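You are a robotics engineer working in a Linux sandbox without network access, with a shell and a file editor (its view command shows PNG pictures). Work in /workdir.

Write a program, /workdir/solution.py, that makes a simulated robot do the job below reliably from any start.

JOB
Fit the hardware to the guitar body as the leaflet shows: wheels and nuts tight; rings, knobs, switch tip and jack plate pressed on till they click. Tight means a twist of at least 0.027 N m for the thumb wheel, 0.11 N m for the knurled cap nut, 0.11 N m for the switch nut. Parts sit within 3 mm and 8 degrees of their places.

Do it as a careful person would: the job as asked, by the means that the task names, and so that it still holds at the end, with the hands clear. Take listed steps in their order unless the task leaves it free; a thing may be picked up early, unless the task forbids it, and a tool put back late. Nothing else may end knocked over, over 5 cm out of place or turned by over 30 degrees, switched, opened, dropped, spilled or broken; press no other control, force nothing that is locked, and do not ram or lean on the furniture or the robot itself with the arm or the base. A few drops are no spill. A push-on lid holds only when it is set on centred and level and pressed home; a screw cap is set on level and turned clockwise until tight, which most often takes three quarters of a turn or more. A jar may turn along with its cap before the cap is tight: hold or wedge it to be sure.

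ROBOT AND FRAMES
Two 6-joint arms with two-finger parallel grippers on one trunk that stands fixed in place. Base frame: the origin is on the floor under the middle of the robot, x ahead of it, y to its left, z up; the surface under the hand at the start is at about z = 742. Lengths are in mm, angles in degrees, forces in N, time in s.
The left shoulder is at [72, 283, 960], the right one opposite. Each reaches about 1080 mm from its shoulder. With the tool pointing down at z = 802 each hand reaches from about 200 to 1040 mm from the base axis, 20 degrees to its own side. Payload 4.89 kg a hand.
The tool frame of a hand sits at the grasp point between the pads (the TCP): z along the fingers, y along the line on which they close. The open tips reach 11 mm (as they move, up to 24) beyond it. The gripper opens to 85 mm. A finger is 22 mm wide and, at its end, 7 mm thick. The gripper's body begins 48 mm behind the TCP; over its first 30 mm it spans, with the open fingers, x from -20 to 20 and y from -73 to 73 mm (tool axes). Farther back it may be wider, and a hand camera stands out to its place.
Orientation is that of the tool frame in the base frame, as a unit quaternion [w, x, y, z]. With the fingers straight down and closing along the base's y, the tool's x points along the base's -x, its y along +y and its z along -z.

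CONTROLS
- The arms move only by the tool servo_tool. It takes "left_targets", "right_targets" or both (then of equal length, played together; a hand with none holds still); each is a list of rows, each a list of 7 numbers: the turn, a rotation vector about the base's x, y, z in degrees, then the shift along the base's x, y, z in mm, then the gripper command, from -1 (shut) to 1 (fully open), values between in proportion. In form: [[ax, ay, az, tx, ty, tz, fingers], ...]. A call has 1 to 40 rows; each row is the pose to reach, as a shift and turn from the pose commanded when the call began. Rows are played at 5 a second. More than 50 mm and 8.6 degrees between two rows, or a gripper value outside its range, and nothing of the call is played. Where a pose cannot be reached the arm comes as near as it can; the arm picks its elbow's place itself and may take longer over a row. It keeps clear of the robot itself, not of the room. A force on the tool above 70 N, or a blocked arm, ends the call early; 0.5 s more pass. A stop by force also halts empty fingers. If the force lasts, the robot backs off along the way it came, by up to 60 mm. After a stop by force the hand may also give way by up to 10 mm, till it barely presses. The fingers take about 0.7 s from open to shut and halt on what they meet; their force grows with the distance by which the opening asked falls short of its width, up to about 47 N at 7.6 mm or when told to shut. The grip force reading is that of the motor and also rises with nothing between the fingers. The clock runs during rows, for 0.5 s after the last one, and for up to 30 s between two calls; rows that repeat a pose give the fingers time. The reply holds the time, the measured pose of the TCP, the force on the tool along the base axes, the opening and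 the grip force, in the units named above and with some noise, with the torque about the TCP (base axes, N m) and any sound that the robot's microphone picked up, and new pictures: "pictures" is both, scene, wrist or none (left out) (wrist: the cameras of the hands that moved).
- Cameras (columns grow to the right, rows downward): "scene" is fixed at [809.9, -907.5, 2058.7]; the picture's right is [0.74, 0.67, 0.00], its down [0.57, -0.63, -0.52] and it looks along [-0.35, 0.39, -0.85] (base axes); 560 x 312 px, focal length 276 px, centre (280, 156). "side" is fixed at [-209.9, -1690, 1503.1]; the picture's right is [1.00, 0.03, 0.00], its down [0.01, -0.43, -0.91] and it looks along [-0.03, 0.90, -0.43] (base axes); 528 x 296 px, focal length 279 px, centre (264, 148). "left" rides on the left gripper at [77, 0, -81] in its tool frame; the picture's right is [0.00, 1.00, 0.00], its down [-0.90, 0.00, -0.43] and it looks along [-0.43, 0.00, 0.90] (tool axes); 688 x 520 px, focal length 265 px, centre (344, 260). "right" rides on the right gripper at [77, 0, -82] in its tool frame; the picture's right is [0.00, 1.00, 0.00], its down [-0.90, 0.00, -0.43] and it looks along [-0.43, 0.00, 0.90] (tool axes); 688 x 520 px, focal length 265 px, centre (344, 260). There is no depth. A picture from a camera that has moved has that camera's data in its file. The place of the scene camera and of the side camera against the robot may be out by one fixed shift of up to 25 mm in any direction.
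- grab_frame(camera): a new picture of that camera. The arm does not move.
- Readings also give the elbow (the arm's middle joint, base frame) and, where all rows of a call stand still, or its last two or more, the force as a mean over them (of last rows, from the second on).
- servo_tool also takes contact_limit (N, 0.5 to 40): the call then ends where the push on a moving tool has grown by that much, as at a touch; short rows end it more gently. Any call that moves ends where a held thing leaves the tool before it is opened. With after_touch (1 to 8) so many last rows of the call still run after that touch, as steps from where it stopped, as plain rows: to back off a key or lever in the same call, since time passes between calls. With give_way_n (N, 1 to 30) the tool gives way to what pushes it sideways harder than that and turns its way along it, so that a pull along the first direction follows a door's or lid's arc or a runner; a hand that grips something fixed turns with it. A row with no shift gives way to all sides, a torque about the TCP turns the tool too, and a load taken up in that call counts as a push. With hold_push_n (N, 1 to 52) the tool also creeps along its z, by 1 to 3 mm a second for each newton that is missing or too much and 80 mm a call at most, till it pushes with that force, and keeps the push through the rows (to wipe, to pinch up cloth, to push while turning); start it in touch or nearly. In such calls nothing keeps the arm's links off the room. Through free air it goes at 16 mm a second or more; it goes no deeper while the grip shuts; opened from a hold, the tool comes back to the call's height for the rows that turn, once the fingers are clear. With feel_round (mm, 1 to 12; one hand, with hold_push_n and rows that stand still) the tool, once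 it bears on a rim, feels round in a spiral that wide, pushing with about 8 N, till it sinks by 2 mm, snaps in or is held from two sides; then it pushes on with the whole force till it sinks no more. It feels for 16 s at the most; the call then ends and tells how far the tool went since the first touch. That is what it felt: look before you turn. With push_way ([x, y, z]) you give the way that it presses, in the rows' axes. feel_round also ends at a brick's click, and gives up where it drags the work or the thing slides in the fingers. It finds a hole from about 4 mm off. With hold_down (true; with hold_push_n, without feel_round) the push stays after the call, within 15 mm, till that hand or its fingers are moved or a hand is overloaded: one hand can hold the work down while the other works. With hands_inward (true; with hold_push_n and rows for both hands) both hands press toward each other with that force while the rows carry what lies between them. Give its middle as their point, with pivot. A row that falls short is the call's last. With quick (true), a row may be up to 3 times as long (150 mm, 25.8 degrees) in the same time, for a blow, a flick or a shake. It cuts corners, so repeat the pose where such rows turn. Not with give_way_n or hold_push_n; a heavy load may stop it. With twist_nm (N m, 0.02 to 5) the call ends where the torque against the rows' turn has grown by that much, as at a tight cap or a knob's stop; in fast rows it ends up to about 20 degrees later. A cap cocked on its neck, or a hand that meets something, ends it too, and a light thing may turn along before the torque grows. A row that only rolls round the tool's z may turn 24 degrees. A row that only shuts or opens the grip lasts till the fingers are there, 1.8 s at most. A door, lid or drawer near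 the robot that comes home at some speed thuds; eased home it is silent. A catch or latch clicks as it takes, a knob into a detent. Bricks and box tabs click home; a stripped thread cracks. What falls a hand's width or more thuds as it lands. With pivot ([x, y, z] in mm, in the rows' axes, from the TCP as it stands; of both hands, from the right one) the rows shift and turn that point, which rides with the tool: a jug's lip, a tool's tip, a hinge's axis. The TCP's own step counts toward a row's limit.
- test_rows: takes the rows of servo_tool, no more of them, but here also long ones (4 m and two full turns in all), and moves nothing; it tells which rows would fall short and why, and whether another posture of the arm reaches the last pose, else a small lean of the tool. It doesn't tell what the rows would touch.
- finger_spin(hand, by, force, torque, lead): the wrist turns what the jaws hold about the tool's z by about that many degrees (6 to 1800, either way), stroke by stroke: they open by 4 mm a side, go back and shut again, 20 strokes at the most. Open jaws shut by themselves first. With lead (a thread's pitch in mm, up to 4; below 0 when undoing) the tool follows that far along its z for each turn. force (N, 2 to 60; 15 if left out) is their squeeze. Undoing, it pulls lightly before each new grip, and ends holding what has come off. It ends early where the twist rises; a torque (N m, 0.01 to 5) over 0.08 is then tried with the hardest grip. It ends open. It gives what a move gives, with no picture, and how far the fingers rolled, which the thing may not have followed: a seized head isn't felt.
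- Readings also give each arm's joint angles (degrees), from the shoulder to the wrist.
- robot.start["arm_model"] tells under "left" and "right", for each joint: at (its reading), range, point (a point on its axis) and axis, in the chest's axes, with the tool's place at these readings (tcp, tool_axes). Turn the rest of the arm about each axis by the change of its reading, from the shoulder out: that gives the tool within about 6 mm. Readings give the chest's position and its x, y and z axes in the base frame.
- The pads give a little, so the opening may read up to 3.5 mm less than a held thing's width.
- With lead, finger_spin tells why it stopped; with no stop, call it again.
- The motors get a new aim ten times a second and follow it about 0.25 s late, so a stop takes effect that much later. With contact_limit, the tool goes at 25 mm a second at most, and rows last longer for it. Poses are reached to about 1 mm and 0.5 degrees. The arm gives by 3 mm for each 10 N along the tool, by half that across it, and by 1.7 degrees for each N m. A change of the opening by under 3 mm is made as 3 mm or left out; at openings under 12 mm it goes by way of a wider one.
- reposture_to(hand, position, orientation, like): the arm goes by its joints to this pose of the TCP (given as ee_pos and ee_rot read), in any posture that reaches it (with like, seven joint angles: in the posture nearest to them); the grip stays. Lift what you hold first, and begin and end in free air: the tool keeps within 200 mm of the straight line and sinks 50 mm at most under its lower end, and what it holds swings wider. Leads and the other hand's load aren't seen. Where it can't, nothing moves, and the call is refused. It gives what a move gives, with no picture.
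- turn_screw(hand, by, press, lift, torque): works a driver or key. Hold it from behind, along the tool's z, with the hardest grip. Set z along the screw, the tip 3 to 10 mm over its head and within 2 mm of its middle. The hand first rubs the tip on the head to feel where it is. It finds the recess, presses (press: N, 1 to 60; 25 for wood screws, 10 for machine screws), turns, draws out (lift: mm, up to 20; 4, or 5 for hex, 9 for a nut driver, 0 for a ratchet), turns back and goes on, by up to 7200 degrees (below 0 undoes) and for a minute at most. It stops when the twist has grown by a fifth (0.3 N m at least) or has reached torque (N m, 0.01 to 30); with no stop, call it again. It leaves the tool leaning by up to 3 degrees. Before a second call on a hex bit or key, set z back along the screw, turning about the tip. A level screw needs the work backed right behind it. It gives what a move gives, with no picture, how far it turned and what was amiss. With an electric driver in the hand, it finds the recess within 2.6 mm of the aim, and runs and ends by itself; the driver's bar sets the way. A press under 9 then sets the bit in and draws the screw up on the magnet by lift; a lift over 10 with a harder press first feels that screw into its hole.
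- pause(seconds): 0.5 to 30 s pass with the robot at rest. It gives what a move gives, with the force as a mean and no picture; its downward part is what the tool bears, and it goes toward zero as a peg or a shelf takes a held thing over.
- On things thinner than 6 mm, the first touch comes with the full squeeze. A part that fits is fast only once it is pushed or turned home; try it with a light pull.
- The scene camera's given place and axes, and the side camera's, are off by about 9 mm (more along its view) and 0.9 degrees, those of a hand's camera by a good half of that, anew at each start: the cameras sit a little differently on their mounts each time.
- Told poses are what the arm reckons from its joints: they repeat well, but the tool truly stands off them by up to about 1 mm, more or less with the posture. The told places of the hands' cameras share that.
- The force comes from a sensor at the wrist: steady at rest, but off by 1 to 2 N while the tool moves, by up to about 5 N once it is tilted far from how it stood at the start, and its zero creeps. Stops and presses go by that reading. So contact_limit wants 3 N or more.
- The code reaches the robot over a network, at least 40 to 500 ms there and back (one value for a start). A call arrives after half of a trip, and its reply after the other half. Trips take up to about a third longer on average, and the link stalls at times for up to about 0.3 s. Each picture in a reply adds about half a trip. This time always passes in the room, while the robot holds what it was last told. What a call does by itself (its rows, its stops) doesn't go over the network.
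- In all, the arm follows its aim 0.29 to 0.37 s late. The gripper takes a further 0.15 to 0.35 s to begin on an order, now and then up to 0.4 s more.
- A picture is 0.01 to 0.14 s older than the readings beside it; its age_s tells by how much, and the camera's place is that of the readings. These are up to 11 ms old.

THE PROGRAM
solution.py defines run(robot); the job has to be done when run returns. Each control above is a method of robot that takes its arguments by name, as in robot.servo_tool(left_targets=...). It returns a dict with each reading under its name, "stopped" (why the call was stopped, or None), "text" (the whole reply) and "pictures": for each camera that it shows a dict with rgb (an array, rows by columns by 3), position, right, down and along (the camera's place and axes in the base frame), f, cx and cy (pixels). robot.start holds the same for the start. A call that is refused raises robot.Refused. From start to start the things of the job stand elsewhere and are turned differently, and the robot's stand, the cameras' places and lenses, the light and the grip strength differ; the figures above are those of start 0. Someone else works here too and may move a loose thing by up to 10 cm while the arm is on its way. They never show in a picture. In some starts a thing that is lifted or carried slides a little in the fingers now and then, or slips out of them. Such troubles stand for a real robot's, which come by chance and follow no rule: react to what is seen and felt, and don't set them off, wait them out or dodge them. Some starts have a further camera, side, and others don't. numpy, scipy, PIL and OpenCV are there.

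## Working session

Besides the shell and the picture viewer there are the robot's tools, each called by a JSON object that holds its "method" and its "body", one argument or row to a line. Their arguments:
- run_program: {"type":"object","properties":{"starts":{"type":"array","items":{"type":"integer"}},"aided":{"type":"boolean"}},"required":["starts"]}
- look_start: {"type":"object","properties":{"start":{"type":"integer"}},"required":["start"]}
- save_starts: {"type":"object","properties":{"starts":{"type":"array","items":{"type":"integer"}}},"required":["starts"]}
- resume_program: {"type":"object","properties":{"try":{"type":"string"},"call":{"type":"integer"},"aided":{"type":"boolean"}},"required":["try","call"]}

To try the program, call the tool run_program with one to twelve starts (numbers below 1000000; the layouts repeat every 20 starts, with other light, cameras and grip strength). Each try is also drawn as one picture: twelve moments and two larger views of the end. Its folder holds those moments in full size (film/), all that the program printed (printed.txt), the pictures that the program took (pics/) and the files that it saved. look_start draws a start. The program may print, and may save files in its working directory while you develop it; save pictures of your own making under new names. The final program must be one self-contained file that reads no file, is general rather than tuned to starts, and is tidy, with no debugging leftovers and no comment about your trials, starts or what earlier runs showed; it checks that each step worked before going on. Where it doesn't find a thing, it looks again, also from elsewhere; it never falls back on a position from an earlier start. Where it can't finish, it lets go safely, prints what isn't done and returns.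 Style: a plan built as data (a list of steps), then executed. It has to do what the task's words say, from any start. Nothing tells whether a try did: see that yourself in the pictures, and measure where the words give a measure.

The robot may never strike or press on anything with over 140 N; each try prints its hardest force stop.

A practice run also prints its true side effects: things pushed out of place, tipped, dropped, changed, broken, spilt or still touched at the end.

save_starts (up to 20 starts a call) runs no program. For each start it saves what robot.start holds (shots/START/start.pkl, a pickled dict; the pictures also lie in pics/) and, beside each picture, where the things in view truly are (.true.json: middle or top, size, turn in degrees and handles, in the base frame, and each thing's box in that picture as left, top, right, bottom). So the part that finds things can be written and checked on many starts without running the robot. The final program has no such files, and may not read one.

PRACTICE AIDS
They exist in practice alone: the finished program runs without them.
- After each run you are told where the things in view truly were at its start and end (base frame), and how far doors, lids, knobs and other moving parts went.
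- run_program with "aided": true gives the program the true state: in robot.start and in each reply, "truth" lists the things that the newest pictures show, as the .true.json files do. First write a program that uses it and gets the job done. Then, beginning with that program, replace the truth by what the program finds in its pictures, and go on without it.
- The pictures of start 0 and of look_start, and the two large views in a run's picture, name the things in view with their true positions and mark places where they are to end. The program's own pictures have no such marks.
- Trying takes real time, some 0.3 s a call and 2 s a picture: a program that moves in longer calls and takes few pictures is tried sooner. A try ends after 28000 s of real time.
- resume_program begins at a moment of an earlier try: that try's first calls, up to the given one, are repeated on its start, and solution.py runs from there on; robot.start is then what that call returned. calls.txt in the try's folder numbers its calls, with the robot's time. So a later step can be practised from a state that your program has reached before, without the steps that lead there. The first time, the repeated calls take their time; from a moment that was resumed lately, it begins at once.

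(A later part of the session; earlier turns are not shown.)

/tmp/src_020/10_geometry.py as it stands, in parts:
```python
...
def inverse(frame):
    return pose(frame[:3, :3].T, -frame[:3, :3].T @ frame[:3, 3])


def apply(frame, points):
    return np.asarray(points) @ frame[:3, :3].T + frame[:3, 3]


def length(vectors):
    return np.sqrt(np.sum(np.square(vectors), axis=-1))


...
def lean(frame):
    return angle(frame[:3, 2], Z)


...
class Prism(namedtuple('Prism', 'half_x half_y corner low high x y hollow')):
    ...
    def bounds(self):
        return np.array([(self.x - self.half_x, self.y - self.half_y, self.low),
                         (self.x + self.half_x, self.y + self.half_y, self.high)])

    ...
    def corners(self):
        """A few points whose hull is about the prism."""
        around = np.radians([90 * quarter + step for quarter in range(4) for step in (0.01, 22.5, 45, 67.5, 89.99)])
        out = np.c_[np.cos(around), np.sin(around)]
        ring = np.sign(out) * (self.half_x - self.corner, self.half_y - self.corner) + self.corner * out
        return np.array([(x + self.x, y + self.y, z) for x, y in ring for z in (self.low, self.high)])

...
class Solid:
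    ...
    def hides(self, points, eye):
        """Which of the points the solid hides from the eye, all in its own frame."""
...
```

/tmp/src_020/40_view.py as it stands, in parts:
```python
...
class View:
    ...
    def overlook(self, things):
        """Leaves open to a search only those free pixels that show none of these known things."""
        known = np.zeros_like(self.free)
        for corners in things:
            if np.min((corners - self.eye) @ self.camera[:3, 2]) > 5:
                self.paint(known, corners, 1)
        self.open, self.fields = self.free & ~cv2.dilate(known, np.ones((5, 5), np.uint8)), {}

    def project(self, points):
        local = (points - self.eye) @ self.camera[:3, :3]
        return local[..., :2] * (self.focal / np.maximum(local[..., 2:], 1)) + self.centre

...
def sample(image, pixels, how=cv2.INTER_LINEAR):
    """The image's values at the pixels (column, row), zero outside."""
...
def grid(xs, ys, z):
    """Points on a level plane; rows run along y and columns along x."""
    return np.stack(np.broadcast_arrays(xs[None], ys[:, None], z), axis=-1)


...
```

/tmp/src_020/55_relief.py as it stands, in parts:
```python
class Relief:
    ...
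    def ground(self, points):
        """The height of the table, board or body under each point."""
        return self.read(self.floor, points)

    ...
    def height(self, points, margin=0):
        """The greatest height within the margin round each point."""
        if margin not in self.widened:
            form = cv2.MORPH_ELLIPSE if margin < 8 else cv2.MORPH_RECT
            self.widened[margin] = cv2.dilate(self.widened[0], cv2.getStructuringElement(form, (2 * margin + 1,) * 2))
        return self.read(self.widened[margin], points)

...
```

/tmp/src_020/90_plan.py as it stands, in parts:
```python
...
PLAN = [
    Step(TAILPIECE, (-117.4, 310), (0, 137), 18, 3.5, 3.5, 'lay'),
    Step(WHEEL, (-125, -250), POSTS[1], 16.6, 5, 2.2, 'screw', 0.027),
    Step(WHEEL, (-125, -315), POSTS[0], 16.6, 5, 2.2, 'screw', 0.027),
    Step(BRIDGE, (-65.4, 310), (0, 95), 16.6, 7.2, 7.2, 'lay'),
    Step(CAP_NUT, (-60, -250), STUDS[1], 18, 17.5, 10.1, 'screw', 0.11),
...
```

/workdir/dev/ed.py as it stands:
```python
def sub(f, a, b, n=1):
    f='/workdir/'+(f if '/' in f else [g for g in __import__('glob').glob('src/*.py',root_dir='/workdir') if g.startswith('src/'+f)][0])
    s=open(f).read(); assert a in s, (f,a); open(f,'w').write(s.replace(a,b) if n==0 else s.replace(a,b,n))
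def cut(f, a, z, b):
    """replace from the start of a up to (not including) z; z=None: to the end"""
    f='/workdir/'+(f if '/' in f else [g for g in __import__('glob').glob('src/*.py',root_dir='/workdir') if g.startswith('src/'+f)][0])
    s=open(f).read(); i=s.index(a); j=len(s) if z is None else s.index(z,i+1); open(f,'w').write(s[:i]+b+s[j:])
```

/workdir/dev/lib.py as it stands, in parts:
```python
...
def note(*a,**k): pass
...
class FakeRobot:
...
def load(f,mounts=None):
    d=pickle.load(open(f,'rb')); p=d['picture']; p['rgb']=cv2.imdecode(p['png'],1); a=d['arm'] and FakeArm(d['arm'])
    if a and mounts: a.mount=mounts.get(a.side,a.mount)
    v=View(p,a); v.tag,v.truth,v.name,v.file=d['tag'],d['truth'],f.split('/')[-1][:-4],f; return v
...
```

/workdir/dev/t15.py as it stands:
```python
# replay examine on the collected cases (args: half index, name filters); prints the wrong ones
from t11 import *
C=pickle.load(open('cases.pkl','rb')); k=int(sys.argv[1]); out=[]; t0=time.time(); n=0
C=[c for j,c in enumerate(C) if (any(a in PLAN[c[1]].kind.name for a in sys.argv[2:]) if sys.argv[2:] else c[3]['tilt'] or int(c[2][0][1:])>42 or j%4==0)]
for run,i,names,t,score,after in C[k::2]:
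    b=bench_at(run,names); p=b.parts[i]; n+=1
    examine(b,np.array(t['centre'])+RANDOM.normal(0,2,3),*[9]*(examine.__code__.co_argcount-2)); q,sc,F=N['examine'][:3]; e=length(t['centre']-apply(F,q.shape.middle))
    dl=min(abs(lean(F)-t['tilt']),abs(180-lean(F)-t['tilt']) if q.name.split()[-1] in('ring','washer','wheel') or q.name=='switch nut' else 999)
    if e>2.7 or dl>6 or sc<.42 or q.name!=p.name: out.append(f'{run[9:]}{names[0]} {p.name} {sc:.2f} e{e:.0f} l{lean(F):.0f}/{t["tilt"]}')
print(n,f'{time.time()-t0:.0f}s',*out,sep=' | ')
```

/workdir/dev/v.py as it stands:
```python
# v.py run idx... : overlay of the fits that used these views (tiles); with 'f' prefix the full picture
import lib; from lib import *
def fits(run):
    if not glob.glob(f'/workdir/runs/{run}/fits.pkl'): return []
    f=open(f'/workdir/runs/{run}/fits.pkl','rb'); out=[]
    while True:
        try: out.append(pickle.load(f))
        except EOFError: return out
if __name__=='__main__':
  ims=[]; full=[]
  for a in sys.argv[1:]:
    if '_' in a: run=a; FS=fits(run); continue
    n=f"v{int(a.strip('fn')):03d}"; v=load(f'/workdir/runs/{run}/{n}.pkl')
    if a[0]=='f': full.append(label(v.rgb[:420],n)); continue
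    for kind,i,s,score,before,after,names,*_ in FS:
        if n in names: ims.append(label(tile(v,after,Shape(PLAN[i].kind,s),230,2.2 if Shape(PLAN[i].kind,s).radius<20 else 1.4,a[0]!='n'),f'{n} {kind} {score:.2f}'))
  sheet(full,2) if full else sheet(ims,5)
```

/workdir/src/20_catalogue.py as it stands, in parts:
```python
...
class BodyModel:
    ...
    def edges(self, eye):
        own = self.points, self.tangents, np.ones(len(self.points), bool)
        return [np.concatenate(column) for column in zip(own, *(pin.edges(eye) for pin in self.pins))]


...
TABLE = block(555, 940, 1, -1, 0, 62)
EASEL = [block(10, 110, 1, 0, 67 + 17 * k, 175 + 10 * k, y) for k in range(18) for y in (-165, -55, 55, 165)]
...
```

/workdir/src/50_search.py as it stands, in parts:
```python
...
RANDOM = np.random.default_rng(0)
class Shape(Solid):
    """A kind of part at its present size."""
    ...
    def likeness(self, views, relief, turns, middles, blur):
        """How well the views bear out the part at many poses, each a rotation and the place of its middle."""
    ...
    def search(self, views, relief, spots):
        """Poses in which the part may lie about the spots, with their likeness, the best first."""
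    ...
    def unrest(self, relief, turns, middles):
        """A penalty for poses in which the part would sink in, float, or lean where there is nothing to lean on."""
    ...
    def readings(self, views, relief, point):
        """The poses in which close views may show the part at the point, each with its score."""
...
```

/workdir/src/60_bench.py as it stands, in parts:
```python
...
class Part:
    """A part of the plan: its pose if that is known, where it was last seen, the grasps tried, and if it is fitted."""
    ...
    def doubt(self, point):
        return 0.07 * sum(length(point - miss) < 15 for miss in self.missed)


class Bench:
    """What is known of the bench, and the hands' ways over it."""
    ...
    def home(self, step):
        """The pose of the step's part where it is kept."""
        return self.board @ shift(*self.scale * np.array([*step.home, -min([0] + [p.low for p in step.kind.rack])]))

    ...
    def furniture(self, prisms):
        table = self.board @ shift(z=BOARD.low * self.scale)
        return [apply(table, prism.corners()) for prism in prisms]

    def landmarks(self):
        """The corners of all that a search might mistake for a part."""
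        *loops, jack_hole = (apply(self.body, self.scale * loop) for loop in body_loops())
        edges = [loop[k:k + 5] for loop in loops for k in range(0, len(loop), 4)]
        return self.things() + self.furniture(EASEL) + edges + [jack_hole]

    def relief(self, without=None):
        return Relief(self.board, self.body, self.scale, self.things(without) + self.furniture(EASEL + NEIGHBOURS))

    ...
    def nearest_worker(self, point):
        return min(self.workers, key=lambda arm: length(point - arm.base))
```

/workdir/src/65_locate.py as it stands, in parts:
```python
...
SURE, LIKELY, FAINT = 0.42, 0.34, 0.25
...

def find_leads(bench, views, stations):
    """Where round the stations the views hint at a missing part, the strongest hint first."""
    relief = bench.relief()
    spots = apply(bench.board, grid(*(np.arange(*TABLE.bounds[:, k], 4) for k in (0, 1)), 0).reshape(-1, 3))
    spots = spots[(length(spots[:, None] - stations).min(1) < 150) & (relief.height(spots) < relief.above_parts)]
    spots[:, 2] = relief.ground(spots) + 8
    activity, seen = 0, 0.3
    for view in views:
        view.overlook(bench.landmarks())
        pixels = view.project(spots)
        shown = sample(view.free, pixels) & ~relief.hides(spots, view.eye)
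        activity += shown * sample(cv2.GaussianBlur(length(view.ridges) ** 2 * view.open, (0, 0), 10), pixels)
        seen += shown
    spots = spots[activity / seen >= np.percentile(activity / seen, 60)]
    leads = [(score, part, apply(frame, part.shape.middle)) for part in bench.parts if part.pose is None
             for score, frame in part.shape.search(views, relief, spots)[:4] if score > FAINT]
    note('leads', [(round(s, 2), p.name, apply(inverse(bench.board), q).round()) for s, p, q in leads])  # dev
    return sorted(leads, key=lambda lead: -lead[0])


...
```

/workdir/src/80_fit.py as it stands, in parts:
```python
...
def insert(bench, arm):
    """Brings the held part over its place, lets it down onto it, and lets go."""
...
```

```bash
cd /workdir/dev; cat t11.py; cat > t26.py <<'EOF'
# replay find_leads on logged views
from v import *
def state_bench(run,name):
    st=pickle.load(open(f'/workdir/runs/{run}/start.pkl','rb')); b=Bench(FakeRobot(st))
    b.body,b.board,b.scale,parts,mounts=pickle.load(open(f'/workdir/runs/{run}/{name}.pkl','rb'))['state']
    sh={k.kind.name:Shape(k.kind,b.scale) for k in PLAN}; b.parts=[Part(k,sh[k.kind.name],b.home(k)) for k in PLAN]
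    for p,q in zip(b.parts,parts): p.pose,p.last_seen,p.fitted=q
    b.workers=[a for a in b.arms if a.side in mounts]
    return b
def vs(run,idx): return [load(f'/workdir/runs/{run}/v{i:03d}.pkl') for i in idx]
if __name__=='__main__':
    run='022_start816'; b=state_bench(run,'v107'); p=[q for q in b.parts if q.pose is None][0]
    true=[after for kind,i,s,score,before,after,names,body,board in fits(run) if 'v368' in names][0]
    mid=apply(true,p.shape.middle); print(apply(inverse(b.board),mid), apply(inverse(b.board),p.last_seen))
    R=b.relief()
    for idx in ((105,106,107),(362,363,364)):
        V=vs(run,idx)
        for mode in ('all','none'):
            for v in V: v.overlook(b.landmarks() if mode=='all' else [])
            print(idx,mode,[p.shape.likeness(V,R,true[None,:3,:3],mid[None],bl).round(2) for bl in (3.5,2,1)],p.shape.unrest(R,true[None,:3,:3],mid[None]))
            for k in range(3):
                print('  ',[(round(s,2),round(length(apply(F,p.shape.middle)-mid))) for s,F in p.shape.search(V,R,mid+RANDOM.normal(0,40,(1500,3)))[:3]])
    V=vs(run,(105,106,107))
    orig=p.shape.search
    def spy(views,relief,spots):
        print('spots',len(spots),'nearest',length((spots-mid)[:,:2]).min()); return orig(views,relief,spots)
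    p.shape.search=spy
    print(find_leads(b,V,np.array([p.last_seen])))
EOF
python3 t26.py
```

```text
# re-run logged inspect fits with the present code
from v import *
import lib
N={}
def nt(k,*a): N[k]=a
lib.note=nt
SH={}
class FB(Bench):
    def __init__(s,state):
        s.body,s.board,s.scale,parts,s.mounts=state
        if s.scale not in SH: SH[s.scale]={st.kind.name:Shape(st.kind,s.scale) for st in PLAN}
        s.parts=[Part(st,SH[s.scale][st.kind.name],s.home(st)) for st in PLAN]
        for p,q in zip(s.parts,parts): p.pose,p.last_seen,p.fitted=q
    def views(s,*a): return s.V
    def nearest_worker(s,p): return None
def bench_at(run,names):
    b=FB(pickle.load(open(f'/workdir/runs/{run}/{names[-1]}.pkl','rb'))['state']); b.V=[load(f'/workdir/runs/{run}/{n}.pkl') for n in names]; return b
if __name__=='__main__':
  for run in sys.argv[2:]:
    out=[]
    for kind,i,s,score,before,after,names,*_ in fits(run):
        if kind!=sys.argv[1]: continue
        b=bench_at(run,names); p=b.parts[i]
        if kind=='inspect': p.put(before); confirm(b,p,b.V)
        else: examine(b,apply(after,p.shape.middle))
        out.append(f'{names[0][1:]}{N[kind][0].name[:3]} {score:.2f}>{N[kind][1]:.2f}'.replace('0.','.'))
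    print(run,*out,sep=' | ',flush=True)
[-0.97 61.19 58.46] [-0.58 43.19 71.57]
(105, 106, 107) all [array([0.34]), array([0.34]), array([0.33])] [0.02]
   [(np.float64(0.32), 0), (np.float64(0.2), 6), (np.float64(0.19), 6)]
   [(np.float64(0.29), 3), (np.float64(0.2), 8), (np.float64(0.16), 12)]
   [(np.float64(0.3), 2), (np.float64(0.21), 3), (np.float64(0.15), 92)]
(105, 106, 107) none [array([0.9]), array([0.87]), array([0.78])] [0.02]
   [(np.float64(0.73), 0), (np.float64(0.45), 7), (np.float64(0.39), 11)]
   [(np.float64(0.78), 1), (np.float64(0.4), 21), (np.float64(0.38), 7)]
   [(np.float64(0.77), 0), (np.float64(0.44), 8), (np.float64(0.35), 20)]
(362, 363, 364) all [array([0.39]), array([0.41]), array([0.4])] [0.02]
   [(np.float64(0.35), 1), (np.float64(0.18), 10), (np.float64(0.16), 13)]
   [(np.float64(0.24), 3), (np.float64(0.2), 7), (np.float64(0.18), 10)]
   [(np.float64(0.33), 1), (np.float64(0.2), 9), (np.float64(0.15), 91)]
(362, 363, 364) none [array([0.87]), array([0.86]), array([0.78])] [0.02]
   [(np.float64(0.74), 1), (np.float64(0.39), 9), (np.float64(0.36), 10)]
   [(np.float64(0.73), 0), (np.float64(0.42), 7), (np.float64(0.42), 6)]
   [(np.float64(0.76), 1), (np.float64(0.42), 8), (np.float64(0.39), 10)]
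spots 1367 nearest 7.284729909897641
[]
```

```bash
cd /workdir/dev; cat ../src/20_catalogue.py | sed -n 1,200p | grep -v '^$' | cut -c1-170 | tail -75; cat > t27.py <<'EOF'
# false scores without masks
from t26 import *
run=sys.argv[1]; rec=[f for f in fits(run) if f[0]=='inspect']
best={}
for kind,i,s,score,before,after,names,body,board in rec[1::2][int(sys.argv[2])::2]:
    b=state_bench(run,names[-1]); V=[load(f'/workdir/runs/{run}/{n}.pkl') for n in names]; R=b.relief()
    pt=apply(after,b.parts[i].shape.middle)
    for p in {p.name:p for p in b.parts}.values():
        if p.name==b.parts[i].name: continue
        M=[apply(q.pose,pr.corners()) for q in b.parts if q.name==p.name and q.pose is not None for pr in q.shape.filled]
        for v in V: v.overlook(M)
        sc,F=max(p.shape.readings(V,R,pt),key=lambda x:x[0])
        best.setdefault(p.name,[]).append((round(float(sc),2),b.parts[i].name,round(lean(F))))
for k,v in best.items(): print(k,sorted(v)[::-1][:4])
EOF
(timeout 560 python3 t27.py 022_start816 0 > /tmp/o1.txt 2>&1 &  timeout 560 python3 t27.py 022_start803 1 > /tmp/o2.txt 2>&1; wait); cat /tmp/o1.txt /tmp/o2.txt | tr -d "'" 
```

```text
    return [np.c_[loop, np.zeros(len(loop))] for loop in loops]
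def pins(places, *steps):
    """Stepped pins, each step a (diameter, top), standing at the places."""
    lows = [0] + [top for _, top in steps]
    return [[disc(diameter, low, top, x, y) for (diameter, top), low in zip(steps, lows)] for x, y in places]
STUDS, POSTS, SWITCH = [(-41, 137), (41, 137)], [(-37, 95), (37, 95)], (-79, -78)
INNER_POTS, OUTER_POTS = [(-88, 98), (-88, 50)], [(-122, 122), (-124, 74)]
BODY_PINS = (pins(STUDS, (13.5, 3.5), (7.4, 18)) + pins(POSTS, (7.3, 2), (3.3, 16.6))
             + pins(INNER_POTS + OUTER_POTS, (11, 2), (5.7, 14.1))
             + pins([SWITCH], (10.1, 7.9), (5.5, 14), (3.2, 22.2)))
class BodyModel:
    """The edges of the guitar body's top and of the pins that stand on it."""
    def __init__(self, scale=1.0):
        self.points = scale * np.vstack(body_loops())
        self.tangents = unit(np.vstack([np.roll(loop, -1, 0) - np.roll(loop, 1, 0) for loop in body_loops()]))
        self.pins = [Solid(pin, scale, 2) for pin in BODY_PINS]
    def edges(self, eye):
        own = self.points, self.tangents, np.ones(len(self.points), bool)
        return [np.concatenate(column) for column in zip(own, *(pin.edges(eye) for pin in self.pins))]
BOARD = block(340, 850, 8, -14, 0)
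RAIL_HEIGHT = 7
# Corners of the board and of the body, over which a flat part juts out on both sides.
BOARD_CORNERS, BODY_CORNER = [(-163.7, -418.7, 0), (163.7, -418.7, 0), (-163.7, 418.7, 0)], (-35, -143, 0)
# The furniture keeps its size. It is given from the board's middle, with heights above the table.
TABLE = block(555, 940, 1, -1, 0, 62)
EASEL = [block(10, 110, 1, 0, 67 + 17 * k, 175 + 10 * k, y) for k in range(18) for y in (-165, -55, 55, 165)]
NEIGHBOURS = [block(450, 300, 1, 0, 45, -160, 635), block(240, 320, 1, 0, 90, 200, 637)]
# across:  the width between the pads, which close along the part's x
# tips:    how high above the part's foot the fingertips are to be
# turns:   in how many turns about its z the part looks the same (0: in all)
# rests:   the turns about its y in which it can lie
# shade:   1 for a light part, -1 for a dark one, 0 for one that mirrors
# rack:    what it is kept on, from the part's foot
# marks:   what tells its top from its foot where the form doesn't
Kind = namedtuple('Kind', 'name prisms across tips turns rests shade rack marks', defaults=[(), ()])
def poles(*rows):
    return [disc(4, 26, 26.1, x, y) for x in rows for y in STRINGS]
def bore(diameter):
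    return [disc(diameter, -0.1, 0)]
def rails(width, apart):
    return [block(width, 6, 1, -RAIL_HEIGHT, 0, 0, y) for y in (-apart / 2, apart / 2)]
def peg(foot, pin, height):
    return [disc(foot, -7, 0), disc(pin, 0, height)]
STRINGS = 10.4 * (np.arange(6) - 2.5)
NARROW_PICKUP = [block(18, 70, 9, 0, 6), block(18, 70, 9, 6, 26)]
TAILPIECE = Kind('tailpiece', [block(18, 99, 9, 0, 6.6), block(14, 60, 3, 6.6, 12.3),
                               disc(8.7, 0, 6.6, 0, -41, True), disc(8.7, 0, 6.6, 0, 41, True)],
                 18, 1, 2, (0, 90, 109, 180), 0, rails(26, 44), [block(14, 60, 3, 12.2, 12.3)])
WHEEL = Kind('thumb wheel', [disc(16.1, 0, 5), disc(4.3, 0, 5, hollow=True)], 16.6, 0.3, 0, (0,), 0, peg(10, 3.3, 4))
BRIDGE = Kind('bridge', [block(12, 85, 4, 0, 8), block(3.3, 61, 0.5, 8, 11.5),
                         disc(4.8, 0, 8, 0, -37, True), disc(4.8, 0, 8, 0, 37, True)],
              12, 1, 2, (0, 90, 140), 0, rails(20, 44), [block(3.3, 8.4, 0.5, 11.4, 11.5, 0, y) for y in STRINGS])
CAP_NUT = Kind('cap nut', [disc(14.7, 0, 13.7), disc(8.4, 0, 10, hollow=True)],
               15.2, 7.5, 0, (0, 90, 180), 0, peg(12, 7, 8), bore(7.8))
SILVER_PICKUP = Kind('silver pickup', [block(38, 70, 2.5, 0, 6), block(37.6, 69.6, 2.5, 6, 26)],
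                     38, 18.5, 2, (0, 90, 180), 0, marks=poles(-9.5, 9.5))
BLACK_PICKUP = Kind('black pickup', NARROW_PICKUP, 18, 18.5, 2, (0, 90, 180), -1, marks=poles(0))
WHITE_PICKUP = BLACK_PICKUP._replace(name='white pickup', shade=1)
WIDE_RING = Kind('wide ring', [block(50, 90, 5, 0, 5), block(39.7, 71.6, 3.3, 0, 5, hollow=True)],
                 50, 1.3, 2, (0,), 1, rails(58, 80))
NARROW_RING = Kind('narrow ring', [block(30, 90, 5, 0, 5), block(19.6, 71.6, 10, 0, 5, hollow=True)],
                   30, 1.3, 2, (0,), 1, rails(38, 80))
JACK_PLATE = Kind('jack plate', [block(34, 34, 4, 14.5, 16.2), disc(16, 0, 14.5), disc(11, 16.2, 18.6),
                                 disc(6.4, 12, 18.6, hollow=True)],
                  34, 10.5, 4, (0, 58, 168), 0, [disc(25.6, -1.5, 14.5)])
WASHER = Kind('switch washer', [disc(33.6, 0, 1.6), disc(12.4, 0, 1.6, hollow=True)],
              34, -3, 0, (0,), 1, peg(24, 11, 5))
SWITCH_NUT = Kind('switch nut', [disc(18.2, 0, 5.8), disc(12.3, 0, 5.8, hollow=True)],
                  18.7, 1.8, 0, (0,), 0, peg(15, 11, 5))
SWITCH_TIP = Kind('switch tip', [disc(9.3, 0, 12.6), disc(7.6, 12.6, 15), disc(4, 0, 8, hollow=True)],
                  9.8, 3, 0, (0, 90), 0, peg(8, 3, 6))
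CREAM_KNOB = Kind('cream knob', [disc(21.2, 0, 14.4), disc(6, 0, 11, hollow=True)],
                  21.4, 3, 0, (0, 90, 180), 1, peg(14, 5.7, 8), bore(6))
BLACK_KNOB = CREAM_KNOB._replace(name='black knob', shade=-1)
TWINS = BLACK_PICKUP, WHITE_PICKUP, BLACK_KNOB, CREAM_KNOB
thumb wheel [(0.48, switch nut, 0), (0.4, narrow ring, 0), (0.38, switch washer, 0), (0.36, cap nut, 0)]
bridge [(0.44, tailpiece, 128), (0.4, wide ring, 152), (0.4, wide ring, 152), (0.39, wide ring, 154)]
cap nut [(0.58, switch nut, 20), (0.51, thumb wheel, 29), (0.42, black knob, 16), (0.4, switch washer, 34)]
silver pickup [(0.42, wide ring, 166), (0.41, cream knob, 165), (0.39, wide ring, 180), (0.38, wide ring, 0)]
black pickup [(0.43, wide ring, 90), (0.42, wide ring, 152), (0.41, narrow ring, 74), (0.39, wide ring, 157)]
white pickup [(0.4, wide ring, 69), (0.37, narrow ring, 166), (0.37, bridge, 160), (0.35, wide ring, 90)]
wide ring [(0.4, narrow ring, 0), (0.28, narrow ring, 6), (0.13, bridge, 78), (0.1, tailpiece, 48)]
narrow ring [(0.44, wide ring, 0), (0.43, wide ring, 0), (0.43, wide ring, 0), (0.43, wide ring, 0)]
jack plate [(0.34, wide ring, 63), (0.32, wide ring, 63), (0.32, switch washer, 55), (0.31, wide ring, 63)]
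switch washer [(0.44, jack plate, 0), (0.34, tailpiece, 64), (0.34, narrow ring, 58), (0.32, silver pickup, 66)]
switch nut [(0.38, tailpiece, 64), (0.32, narrow ring, 0), (0.31, thumb wheel, 0), (0.31, cream knob, 0)]
switch tip [(0.39, switch nut, 133), (0.3, thumb wheel, 19), (0.29, tailpiece, 90), (0.29, switch washer, 90)]
cream knob [(0.39, wide ring, 90), (0.39, white pickup, 68), (0.38, wide ring, 90), (0.34, tailpiece, 90)]
black knob [(0.37, narrow ring, 0), (0.34, switch washer, 0), (0.31, switch nut, 19), (0.31, narrow ring, 36)]
tailpiece [(0.37, wide ring, 0), (0.37, narrow ring, 180), (0.36, white pickup, 172), (0.36, bridge, 90)]
tailpiece [(0.4, narrow ring, 180), (0.37, white pickup, 167), (0.35, bridge, 90), (0.33, bridge, 90)]
bridge [(0.42, white pickup, 123), (0.4, narrow ring, 90), (0.37, narrow ring, 90), (0.37, cap nut, 90)]
cap nut [(0.52, switch nut, 0), (0.47, thumb wheel, 30), (0.39, black knob, 0), (0.32, narrow ring, 17)]
silver pickup [(0.42, bridge, 166), (0.35, narrow ring, 171), (0.35, narrow ring, 153), (0.31, white pickup, 170)]
black pickup [(0.35, bridge, 168), (0.34, narrow ring, 165), (0.33, white pickup, 146), (0.32, bridge, 180)]
white pickup [(0.37, silver pickup, 65), (0.35, bridge, 161), (0.31, narrow ring, 17), (0.23, narrow ring, 14)]
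wide ring [(0.38, narrow ring, 0), (0.32, narrow ring, 0), (0.23, silver pickup, 13), (0.14, white pickup, 35)]
narrow ring [(0.28, white pickup, 17), (0.22, silver pickup, 0), (0.22, bridge, 9), (0.16, bridge, 11)]
jack plate [(0.36, narrow ring, 58), (0.35, bridge, 61), (0.34, narrow ring, 172), (0.3, bridge, 62)]
switch washer [(0.4, jack plate, 0), (0.33, white pickup, 64), (0.3, narrow ring, 59), (0.29, bridge, 61)]
switch nut [(0.37, white pickup, 66), (0.32, white pickup, 61), (0.32, bridge, 64), (0.31, narrow ring, 0)]
switch tip [(0.4, switch nut, 136), (0.31, bridge, 0), (0.3, cap nut, 30), (0.26, jack plate, 26)]
cream knob [(0.48, white pickup, 0), (0.36, white pickup, 62), (0.34, silver pickup, 90), (0.31, jack plate, 0)]
black knob [(0.38, narrow ring, 90), (0.33, switch washer, 20), (0.31, bridge, 90), (0.3, cap nut, 90)]
thumb wheel [(0.46, switch nut, 0), (0.41, white pickup, 0), (0.4, narrow ring, 0), (0.39, white pickup, 0)]
```

```bash
cd /workdir; cp -r src /tmp/src_022; python3 - <<'EOF'
import sys; sys.path.insert(0,'dev')
from ed import *
sub('60','''    def relief(self, without=None):''','''    def lookalikes(self):
        """The landmarks, less those broad ones that a missing part could lie on and be told from."""
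        missing = [part.shape for part in self.parts if part.pose is None]
        doubles = [apply(part.pose, part.shape.hull) for part in self.parts
                   if part.pose is not None and part.shape in missing]
        return doubles + self.furniture(EASEL) + [thing for thing in self.landmarks() if np.ptp(thing, 0).max() < 50]

    def relief(self, without=None):''')
cut('65','def find_leads',None,'''def outlooks(bench, views):
    """Has the views overlook first all landmarks and then fewer; yields each time how much less a find counts."""
    for things, mistrust in ((bench.landmarks(), 0), (bench.lookalikes(), 0.18)):
        for view in views:
            view.overlook(things)
        yield mistrust


def busy_spots(bench, relief, views, stations):
    """Those spots round the stations where the views show the most edges."""
    spots = apply(bench.board, grid(*(np.arange(*TABLE.bounds[:, k], 4) for k in (0, 1)), 0).reshape(-1, 3))
    spots = spots[(length(spots[:, None] - stations).min(1) < 150) & (relief.height(spots) < relief.above_parts)]
    spots[:, 2] = relief.ground(spots) + 8
    activity, seen = 0, 0.3
    for view in views:
        pixels = view.project(spots)
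        shown = sample(view.free, pixels) & ~relief.hides(spots + 8 * Z, view.eye)
        activity += shown * sample(cv2.GaussianBlur(length(view.ridges) ** 2 * view.open, (0, 0), 10), pixels)
        seen += shown
    return spots[activity / seen >= np.percentile(activity / seen, 60)]


def find_leads(bench, views, stations):
    """Where round the stations the views hint at a missing part, the strongest hint first."""
    relief, leads = bench.relief(), []
    for mistrust in outlooks(bench, views):
        spots = busy_spots(bench, relief, views, stations)
        leads += [(score - mistrust, part, apply(frame, part.shape.middle)) for part in bench.parts if part.pose is None
                  for score, frame in part.shape.search(views, relief, spots)[:4] if score - mistrust > FAINT]
    note('leads', [(round(s, 2), p.name, apply(inverse(bench.board), q).round()) for s, p, q in leads])  # dev
    return sorted(leads, key=lambda lead: -lead[0])


def examine(bench, point):
    """Looks closely at the point: how likely a missing part lies there, which one, and how."""
    views = bench.views(bench.nearest_worker(point), point, [(65, -110), (65, 0), (65, 110)])
    relief = bench.relief()
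    finds = [(score - mistrust - part.doubt(point), part, frame) for mistrust in outlooks(bench, views)
             for part in bench.parts if part.pose is None for score, frame in part.shape.readings(views, relief, point)]
    score, part, frame = max(finds, key=lambda find: find[0])  # dev
    note('examine', part, score, frame, frame, views)  # dev
    note('  others', [(round(s, 2), p.name, round(lean(f))) for s, p, f in finds])  # dev
    return max(finds, key=lambda find: find[0])
''')
EOF
cd dev; cat > t28.py <<'EOF'
from t26 import *
import lib
run='022_start816'; b=state_bench(run,'v107'); p=[q for q in b.parts if q.pose is None][0]
for k in range(3):
    t=time.time(); print([(round(s,2),apply(inverse(b.board),q).round()) for s,_,q in find_leads(b,vs(run,(105,106,107)),np.array([p.last_seen]))],time.time()-t)
V=vs(run,(362,363,364)); b.views=lambda *a:V
for k in range(3):
    s,q,F=examine(b,apply(b.board,(-1,60,60))); print(s,apply(inverse(b.board),apply(F,q.shape.middle)),lean(F))
print(sorted({round(np.ptp(t,0).max()) for t in b.landmarks()}))
EOF
python3 t28.py
```

```text
[(np.float64(0.56), array([-1., 61., 58.]))] 2.557284116744995
[(np.float64(0.52), array([-1., 60., 59.])), (np.float64(0.26), array([ 1., 61., 51.]))] 2.389599323272705
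[(np.float64(0.58), array([-1., 61., 59.]))] 2.3491227626800537
0.570418047591297 [-1.07 61.29 58.42] 9.576917476038584
0.5701894349185421 [-1.07 61.29 58.42] 9.584140689378234
0.5475887594793463 [-1.07 61.29 58.42] 9.586876167377033
[1, 4, 5, 6, 7, 8, 9, 10, 11, 12, 13, 14, 15, 16, 17, 18, 20, 23, 25, 26, 32, 37, 39, 56, 59, 68, 71, 82, 89, 96, 110, 118, 135, 152, 169, 186, 203, 220, 237, 254, 271, 288, 305, 322, 339, 356]
```

```bash
cd /workdir/dev; (python3 t15.py 0 > /tmp/o1.txt 2>&1 &  python3 t15.py 1 > /tmp/o2.txt 2>&1; wait); cat /tmp/o1.txt /tmp/o2.txt
```

```text
99 | 205s | 300v110 white pickup 0.35 e10 l0/0 | 301v160 cap nut 0.42 e1 l0/0 | 304v046 tailpiece 0.56 e2 l0/24 | 309v260 narrow ring 0.61 e1 l0/16 | 313v476 narrow ring -0.00 e1 l0/0 | 315v056 thumb wheel 0.57 e1 l23/0 | 315v132 cap nut 0.41 e1 l90/90
99 | 230s | 304v054 tailpiece 0.67 e1 l18/24 | 307v138 switch nut 0.56 e1 l0/7 | 309v183 cap nut 0.38 e0 l0/90 | 314v120 cap nut 0.38 e1 l0/0 | 314v246 switch washer -0.00 e1 l0/0
```

```bash
cd /workdir; cat src/30_arm.py src/70_grasp.py
```

```text
# ---------------------------------------------------------------- the arms

OPEN, SHUT = 85.0, 0.0


class Trouble(Exception):
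    """Something did not go as it should."""


def tip_depth(width):
    """How far the fingertips reach beyond the TCP at this opening."""
    return np.sqrt(57.15 ** 2 - (width / 2 - 5.3) ** 2) - 33.05


def hand_pieces(width):
    """The corners of the convex pieces that make up the gripper, in the tool's frame."""
    gap, tip = width / 2, tip_depth(width)
    finger = [(11, [(gap, tip), (gap + 7, tip), (gap + 7, tip - 38), (gap, tip - 38)]),
              (7.5, [(gap + 7, tip - 3), (gap + 14, tip - 11), (gap + 18, tip - 42), (gap + 7, tip - 42)]),
              (18, [(gap + 1, tip - 45), (gap + 7, tip - 42), (gap + 15, tip - 46), (24, -78), (4, -78)]),
              (14, [(gap + 7, tip - 43), (gap + 30, tip - 45), (73, -88 - gap / 3), (30, -95)])]
    palm = [(20, 20, -52), (32, 22, -70), (38, 36, -88)]
    pieces = [[(x, side * y, z) for x in (-half, half) for y, z in shape] for half, shape in finger for side in (1, -1)]
    pieces.append([(sx * x, sy * y, z) for sx in (1, -1) for sy in (1, -1) for x, y, z in palm])
    return [np.array(piece, float) for piece in pieces]


@functools.lru_cache(None)
def hand_points(width):
    """Points all over the gripper and its camera, in the tool's frame."""
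    camera = np.array(list(itertools.product((50, 102), (-23, 23), (-118, -68))), float)
    flange = np.array(list(itertools.product((-38, 38), (-38, 38), (-200, -95))), float)
    points = [np.linspace(a, b, 7) for piece in hand_pieces(width) + [camera, flange]
              for a, b in itertools.combinations(piece, 2)]
    return np.unique(np.vstack(points).round(1), axis=0)


class Arm:
    """One arm: what it last read, what it can reach, its moves, and the part it holds with its pose in the hand."""

    BALL = unit(np.array([p for p in itertools.product((-1, 0, 1), repeat=3) if any(p)], float))
    WRIST_JOINTS = np.multiply.outer((90, 62, 58), BALL)

    def __init__(self, robot, side):
        self.robot, self.side = robot, side
        model = robot.start['arm_model'][side]
        joints, across = np.array(model['point']), np.array(model['axis'][1])
        self.base = joints[0] + robot.start['chest position']
        self.offset = (joints[6] - joints[0]) @ across
        self.span = length(np.cross(joints[[3, 4]] - joints[[1, 3]], across)).sum()
        self.wrist, self.hand = np.abs(model['axis'][5:] @ (model['tcp'] - joints[5]))
        self.mount = np.eye(4)
        self.part, self.hold, self.heard = None, None, ''
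        self.read(robot.start)
        self.aim, self.readings = self.tool, 1
        self.fingers = min(self.width, OPEN)

    def read(self, reply):
        w, x, y, z = reply[self.side + '_ee_rot']
        self.tool = pose(Rotation.from_quat([x, y, z, w]).as_matrix(), reply[self.side + '_ee_pos'])
        self.force = np.array(reply[self.side + '_force'])
        self.moment = np.array(reply[self.side + '_moment'])  # dev
        self.width = reply[self.side + '_gripper_width']
        self.stopped = reply['stopped'] or ('it fell short' if 'out of reach' in reply['text'] else None)
        self.heard += str(reply.get('heard') or '')
        note('read', self, reply)  # dev

    def posture(self, tool):
        """For a pose of the tool: the wrist's three joints, and the angle of the last."""
        last = tool[:3, 3] - self.hand * tool[:3, 2]
        x, y, _ = last - self.base
        bearing = np.arctan2(y, x) - np.arcsin(self.offset / max(np.hypot(x, y), 200))
        across = np.array([-np.sin(bearing), np.cos(bearing), 0])
        link = unit(np.cross(tool[:3, 2], across))
        middle = last - self.wrist * link
        roll = np.degrees(np.arctan2(link @ tool[:3, 1], -link @ tool[:3, 0]))
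        return np.array([middle - self.offset * across, middle, last]), roll

    def slack(self, tool):
        """About how many mm the pose lies inside the arm's reach."""
        joints, roll = self.posture(tool)
        first = joints[0] - self.base
        inner = length(first[:2]) + 0.55 * min(first[2], 160) - 177
        return min(self.span - 6 - length(first), inner, 10 * (168 - abs(roll)))

    def body_points(self, tool, width):
        wrist = self.posture(tool)[0][:, None] + self.WRIST_JOINTS
        return np.vstack([apply(tool, hand_points(round(width))), *wrist])

    def turning(self, start, end, count):
        """Orientations from start to end, the way round that the last joint allows."""
        axis = np.cross(start[:3, 2], end[:3, 2])
        swing = unit(axis) * angle(start[:3, 2], end[:3, 2])
        twist = heading(inverse(turn(swing) @ start) @ end)
        twist += 360 * round((self.posture(end)[1] - self.posture(start)[1] - twist) / 360)
        count = max(count, int((abs(twist) + length(swing)) / 8) + 1)
        return [turn(swing * t) @ start @ turn(Z * twist * t) for t in np.linspace(0, 1, count + 1)]

    def follow(self, path, stride=40.0, rest=0, **options):
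        """Moves through the poses and rests some rows at the last; tells why it stopped early, if it did."""
        poses = []
        for start, end in zip([self.aim, *path], path):
            move, spin = end[:3, 3] - start[:3, 3], turn_between(start, end)
            count = int(max(length(move) / stride, length(spin) / 8.3)) + 1
            poses += [nudged(start, move * k / count, spin * k / count) for k in range(1, count + 1)]
        poses += poses[-1:] * rest
        while poses:
            rows = []
            for target in poses[:40]:
                spin = turn_between(self.aim, target)
                if length(spin) > 160 or rows and length(spin - rows[-1][:3]) > 8.5:
                    break
                rows.append([*spin, *(target - self.aim)[:3, 3], 2 * self.fingers / OPEN - 1])
            self.read(self.robot.servo_tool(**{self.side + '_targets': np.round(rows, 4).tolist()}, **options))
            self.track(poses[len(rows) - 1], options)
            self.check_grip()
            poses = [] if self.stopped else poses[len(rows):]
        return self.stopped

    def track(self, target, options):
        """Keeps up with the commanded pose, which the rows count from and the readings scatter around."""
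        if 'hold_push_n' in options:
            target = nudged(target, Z * (self.tool[2, 3] - 0.3 * self.force[2] - target[2, 3]))
            self.aim = nudged(target, (self.tool - target)[:3, 3] * (1, 1, 0)) if 'feel_round' in options else target
            self.readings = 1
            return
        move, spin = (self.tool - target)[:3, 3], turn_between(target, self.tool)
        self.readings = 1 if self.stopped or length(move) > 2 or length(spin) > 1.5 else min(self.readings + 1, 8)
        self.aim = nudged(target, move / self.readings, spin / self.readings)

    def check_grip(self):
        if self.part and ('left the tool' in (self.stopped or '') or self.width < 5):
            part, self.part = self.part, None
            part.last_seen = apply(self.tool @ self.hold, part.shape.middle)
            raise Trouble(f'the {part.name} slipped out of the hand')

    def move_by(self, move, **options):
        return self.follow([nudged(self.aim, move)], **options)

    def set_fingers(self, width):
        self.fingers = float(np.clip(width, SHUT, OPEN))
        self.follow([self.aim], rest=2)

    def push_down(self, force, **options):
        self.follow([self.aim], rest=7, hold_push_n=force, push_way=[0, 0, -1], **options)

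    def spin(self, by, torque):
        """Turns what is between the jaws clockwise; tells how far, and whether the twist rose to the torque."""
        reply = self.robot.finger_spin(hand=self.side, by=by, force=18, torque=torque, lead=0.3)
        self.read(reply)
        self.aim, self.readings, self.fingers = self.tool, 1, self.width
        return reply.get('fingers rolled', 0), 'twist' in (self.stopped or '')

    def look(self):
        return View(self.robot.grab_frame(camera=self.side)['pictures'][self.side], self)


# ---------------------------------------------------------------- choosing a grasp

# hold:   the part's pose in the hand
# bite:   how far the pads overlap the part
# direct: whether the part can be fitted without being set down first
Grasp = namedtuple('Grasp', 'cost arm tool hold width opening bite direct')

# How close the fingers come to other things, how much wider than the part they open, and what that costs.
ELBOW_ROOM = [(4, 14, 0), (1, 9, 4), (1, 5, 12)]

# How the hand may lean: about the line on which it closes, and across that.
Leanings = namedtuple('Leanings', 'pitches sways')
FEW_LEANINGS = Leanings(np.linspace(-45, 45, 7), (0, 12, -12))
MANY_LEANINGS = Leanings(np.linspace(-45, 45, 13), (0, 6, -6, 12, -12, 18, -18))


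def closing_ways(shape, up):
    """The directions, in the part's frame, along which the fingers might close on it."""
    first = 0 if shape.kind.turns else np.degrees(np.arctan2(up[1], up[0])) + 90
    ways = [turn(Z * (first + step))[:3, 0] for step in range(0, 180, 180 // (shape.kind.turns or 12))] + [Z]
    return [side * way for way in ways for side in (1, -1)
            if abs(way @ up) < 0.6 and np.ptp(shape.hull @ way) < OPEN - 8]


def grips(part, pitches):
    """Ways to set the fingertips about the part, the plainest first: each a cost, and their pose in its frame."""
    shape, up = part.shape, part.pose[2, :3]
    found = []
    for closing in closing_ways(shape, up):
        down = unit(closing * (closing @ up) - up)
        approaches = [(20 + abs(pitch) / 10, apply(turn(closing * pitch), down)) for pitch in pitches]
        if abs(closing[2]) < 0.5 and angle(up, Z) < 50:
            approaches.append((0, -Z))
        for cost, approach in approaches:
            sideways = np.cross(closing, approach)
            half_length, half_depth = (np.ptp(shape.hull @ way) / 2 for way in (sideways, approach))
            depths = (min(half_depth, 6), 5 - half_depth) if cost else (shape.middle[2] - shape.tips,)
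            for offset, depth in itertools.product(7 * np.arange(-6, 7), depths):
                if abs(offset) < (half_length + 6 if shape.kind.turns else 8):
                    tips = shape.middle + offset * sideways + depth * approach
                    found.append((cost + abs(offset) / 2, pose(np.c_[sideways, closing, approach], tips)))
    return sorted(found, key=lambda grip: grip[0])


def bite(shape, closing, hold, width):
    """How far the lesser of the two pads overlaps its side of the part."""
    points, across = apply(hold, shape.skin), (shape.skin - shape.middle) @ closing
    inside = np.minimum(11 - np.abs(points[:, 0]), tip_depth(width) - points[:, 2])
    return min(inside[side * across > width / 2 - 0.8].max(initial=-9) for side in (1, -1))


def is_alike(tool, other):
    between = inverse(tool) @ other
    return length(between[:3, 3]) < 10 and abs(between[1, 1]) > 0.9 and between[2, 2] > 0.99


def choose_grasp(bench, part, arms, leanings=FEW_LEANINGS):
    """The best way for one of these arms to take the part, or None."""
    relief, shape, best, least = bench.relief(part), part.shape, None, np.inf
    sways = [0] if bench.is_racked(part) else leanings.sways
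    least_bite = 0.9 if shape.kind is WASHER else 0.55
    for (cost, tips), arm, sway in itertools.product(grips(part, leanings.pitches), arms, sways):
        cost += abs(sway) + 3 * (arm is not bench.nearest_worker(part.last_seen))
        if cost >= least:
            continue
        width = np.ptp(shape.hull @ tips[:3, 1])
        deepest = part.pose @ tips @ turn(X * sway) @ shift(z=-tip_depth(width))
        if min(arm.slack(deepest), arm.slack(nudged(deepest, 25 * Z))) < 0:
            continue
        for margin, play, price in ELBOW_ROOM:
            opening = min(width + play, OPEN)
            back = max(0.4 - hand_room(relief, arm, deepest, (width, opening), margin), 0) / -deepest[2, 2]
            tool, hold = deepest @ shift(z=-back), shift(z=back + tip_depth(width)) @ inverse(tips)
            overlap = bite(shape, tips[:3, 1], inverse(tool) @ part.pose, width)
            share = overlap / np.clip(0.7 * shape.thickness, 3.3, 4)
            total = cost + price + 100 * max(1 - share, 0) + back / 2 + abs(arm.posture(tool)[1]) / 60
            total += 25 * sum(is_alike(tool, other) for other in part.tried)
            if share < least_bite or total >= least or any(
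                    hand_room(relief, arm, tool @ shift(z=-way), (opening,), margin) < 0 for way in (0, 8, 16, 28)):
                continue
            direct = not sway and placing(bench, relief, arm, part, hold) is not None
            total += 0 if direct else 30 + rightings(shape, tool, hold, width)[0][0]
            if total < least:
                best, least = Grasp(total, arm, tool, hold, width, opening, overlap, direct), total
    return best


def hand_room(relief, arm, tool, widths, margin):
    return min(relief.room(arm.body_points(tool, width), margin, 20 if margin > 1 else 8) for width in widths)


def overhang(shape, hold):
    """How far beside the middle of the pads the middle of the held part lies."""
    return abs(apply(hold, shape.middle)[0])


def placing(bench, relief, arm, part, hold):
    """How the part, held so, is best turned about its z on its place; None if the hand can't bring it there."""
    step, shape = part.step, part.shape
    by_corners = shape.kind.turns and np.abs(hold[1, :shape.kind.turns // 2]).max() < 0.99
    if angle(hold[:3, 2], -Z) > 14 or by_corners or overhang(shape, hold) > 30:
        return None
    options, may_fall = [], np.clip(step.meets - step.seat - 3, 0, 7) * (step.finish != 'screw')
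    for yaw in np.arange(0, 360, 360 / (shape.kind.turns or 12)):
        tool = bench.place(step, step.seat) @ turn(Z * yaw) @ inverse(hold)
        rooms = [hand_room(relief, arm, tool, (shape.across, shape.across + 7), margin) for margin in (1, 4)]
        if min(arm.slack(tool), arm.slack(nudged(tool, 40 * Z))) > 0 and rooms[0] > -may_fall:
            wanted = SCREWING_ROLL if step.finish == 'screw' else 0
            options.append((abs(arm.posture(tool)[1] - wanted) + 20 * (rooms[0] - rooms[1]), yaw))
    return turn(Z * min(options)[1]) if options else None


def needs_gap(shape, hold):
    """Whether the part is too long to be righted by its ends, so that a finger has to come out from under it."""
    return shape.kind in (TAILPIECE, BRIDGE) and angle(hold[:3, 2], -Z) > 60


def rightings(shape, tool, hold, width):
    """Ways to lean the hand so that the part ends more upright once it is let go, with their costs, the best first."""
    apart, over_gap = angle(hold[:3, 2], -Z), needs_gap(shape, hold)
    axis = unit(np.cross(-Z, hold[:3, 2])) if apart < 170 else X if over_gap else -Y
    slants = np.unique(np.minimum(np.arange(0, 66 if over_gap else 56, 5), apart))
    options = []
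    for leaning in [pose(tool[:3, :3])] + [FINGERS_DOWN @ turn(-axis * slant) for slant in slants]:
        frame = leaning @ hold
        hand_low = min((hand_points(round(opening)) @ leaning[2, :3]).min() for opening in (width, width + 5))
        part_low = apply(frame, shape.hull)[:, 2].min()
        fall = 0 if over_gap else max(part_low - hand_low, 0)
        quarters = np.searchsorted((35, 137), angle(frame[2, :3] / np.ptp(shape.hull, axis=0), Z))
        settled = shape.across / 2 if quarters == 1 else shape.middle[2]
        tumble = max(fall + apply(frame, shape.middle)[2] - part_low - settled - 7, 0)
        options.append((60 * quarters + 0.4 * abs(lean(frame) - 90 * quarters) + 3 * fall + 15 * tumble, leaning))
    return sorted(options, key=lambda option: option[0])


def stands(bench, relief, arm):
    """How the held part might be set down, the roomiest and nearest first: each a leaning, a point and a turn."""
    leanings = [leaning for _, leaning in rightings(arm.part.shape, arm.aim, arm.hold, arm.width)]
    if needs_gap(arm.part.shape, arm.hold):
        gaps = [bench.home(step)[:3, 3] for step in PLAN if step.kind in (TAILPIECE, BRIDGE)]
        gaps.append(apply(bench.body, bench.scale * CAVITIES[0].y * Y))
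        return itertools.product(leanings[:4], gaps, (0, 180, 15, -15, 165, 195))
    spots = apply(bench.board, grid(np.arange(-120, 121, 20), np.arange(-380, 381, 20), 0).reshape(-1, 3))
    crowding = sum(np.clip(relief.height(spots, margin) - spots[:, 2], 0, 50) for margin in (20, 40, 60, 80))
    spots = spots[np.argsort(crowding + 0.15 * length(spots - arm.aim[:3, 3]))]
    return itertools.product(leanings[:1], spots, range(0, 360, 45))


def free_spots(bench, arm):
    """Poses of the hand in which it can set its part down where it can be taken up again."""
    part, relief = arm.part, bench.relief()
    place = bench.place(part.step, part.step.seat + 25) @ FINGERS_DOWN
    fitters = [worker for worker in bench.workers if worker.slack(place) > 0]
    berth = 5 if needs_gap(part.shape, arm.hold) else 20
    for leaning, spot, yaw in stands(bench, relief, arm):
        lengthwise = (inverse(bench.board) @ leaning @ arm.hold)[:2, 1]
        tool = turn(Z * (yaw + np.degrees(np.arctan2(*lengthwise)))) @ leaning
        points = apply(tool @ arm.hold, part.shape.points)
        centre = (points.mean(0) + tool[:3, 2] * tip_depth(arm.width)) / 2
        offset = spot - (*centre[:2], points[:, 2].min())
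        tool, points = nudged(tool, offset), points + offset
        is_level = relief.ground(spot + 1.5 * (points - spot)).min() > bench.board[2, 3] - 1
        if not is_level or relief.height(points, berth).max() > spot[2] + 1:
            continue
        again = pose(FINGERS_DOWN[:3, :3], spot + 25 * Z)
        if any(each.slack(again) > 20 and hand_room(relief, each, again, (50,), 8) > berth - 20 for each in fitters):
            if arm.slack(tool) > 20 and hand_room(relief, arm, nudged(tool, 15 * Z), (arm.width + 7,), 4) > 10:
                yield tool


def best_spot(bench, arm):
    """Of some free spots, the one from which the part is best taken up again."""
    def effort(tool):
        lying = copy.copy(arm.part)
        lying.put(lying.shape.squared(tool @ arm.hold))
        grasp = choose_grasp(bench, lying, [arm])
        return grasp.cost if grasp else np.inf

    tools = list(itertools.islice(free_spots(bench, arm), 6))
    if not tools:
        raise Trouble(f'there is no free spot for the {arm.part.name}')
    is_awkward = lean(tools[0] @ arm.hold) > 45 and not needs_gap(arm.part.shape, arm.hold)
    return min(tools, key=effort) if is_awkward else tools[0]


def tracks(bench, relief, part):
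    """Ways with one bend along which the part can be slid to where a hand gets at it, the nearest goal first."""
    start, feet = part.last_seen, apply(part.pose, part.shape.feet + part.shape.middle)
    if part.step.kind is WASHER:
        goals = [apply(frame, bench.scale * np.array(corner)) - start for frame, corner
                 in [(bench.body, BODY_CORNER), *zip(itertools.repeat(bench.board), BOARD_CORNERS)]]
    else:
        goals = [turn(Z * way)[:3, 0] * far for way in range(0, 360, 30) for far in (20, 40, 70)]
        goals = [goal for goal in goals if relief.clearance(feet + goal, 14) > -1]
    bends, shares = grid(*[np.arange(-180, 181, 15)] * 2, 0).reshape(-1, 1, 3), np.linspace(0, 1, 30)[:, None]
    for goal in sorted(np.reshape(goals, (-1, 3)) * (1, 1, 0), key=length)[:6]:
        ways = np.concatenate([bends * shares, bends + (goal - bends) * shares], axis=1)
        close, grazing = (relief.clearance(feet + ways[:, :, None], margin) < -1 for margin in (4, 0))
        walled = relief.height(start + ways, 24) > start[2] + 20
        costs = np.sum(length(np.diff(ways, axis=1)) * (1 + 3 * close + 3 * walled)[:, 1:], axis=1)
        barred = grazing & (length(ways) > 8) | (relief.ground(start + ways) < relief.ground(start) - 1)
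        yield from [ways[k] for k in np.argsort(costs) if not barred[k].any()][:2]


def choose_slide(bench, part):
    """An arm, the pose in which its shut fingers stand on the part, and a track along which they can slide it."""
    relief, arm = bench.relief(part), bench.nearest_worker(part.last_seen)
    top = (*part.last_seen[:2], apply(part.pose, part.shape.hull)[:, 2].max() + tip_depth(SHUT))
    lengthwise = np.degrees(np.arctan2(part.pose[1, 1], part.pose[0, 1]))
    for track, offset, yaw in itertools.product(tracks(bench, relief, part), (0, 8), range(0, 360, 30)):
        tool = shift(*top) @ turn(Z * (lengthwise + yaw)) @ FINGERS_DOWN @ shift(offset)
        if all(arm.slack(each) > 5 and hand_room(relief, arm, each, (SHUT,), 1) > 0
               for each in (nudged(tool, move) for move in [25 * Z, *track[::2], track[-1] + 25 * Z])):
            return arm, tool, track
    part.lose()
    raise Trouble(f'no hand can get at the {part.name}')
```

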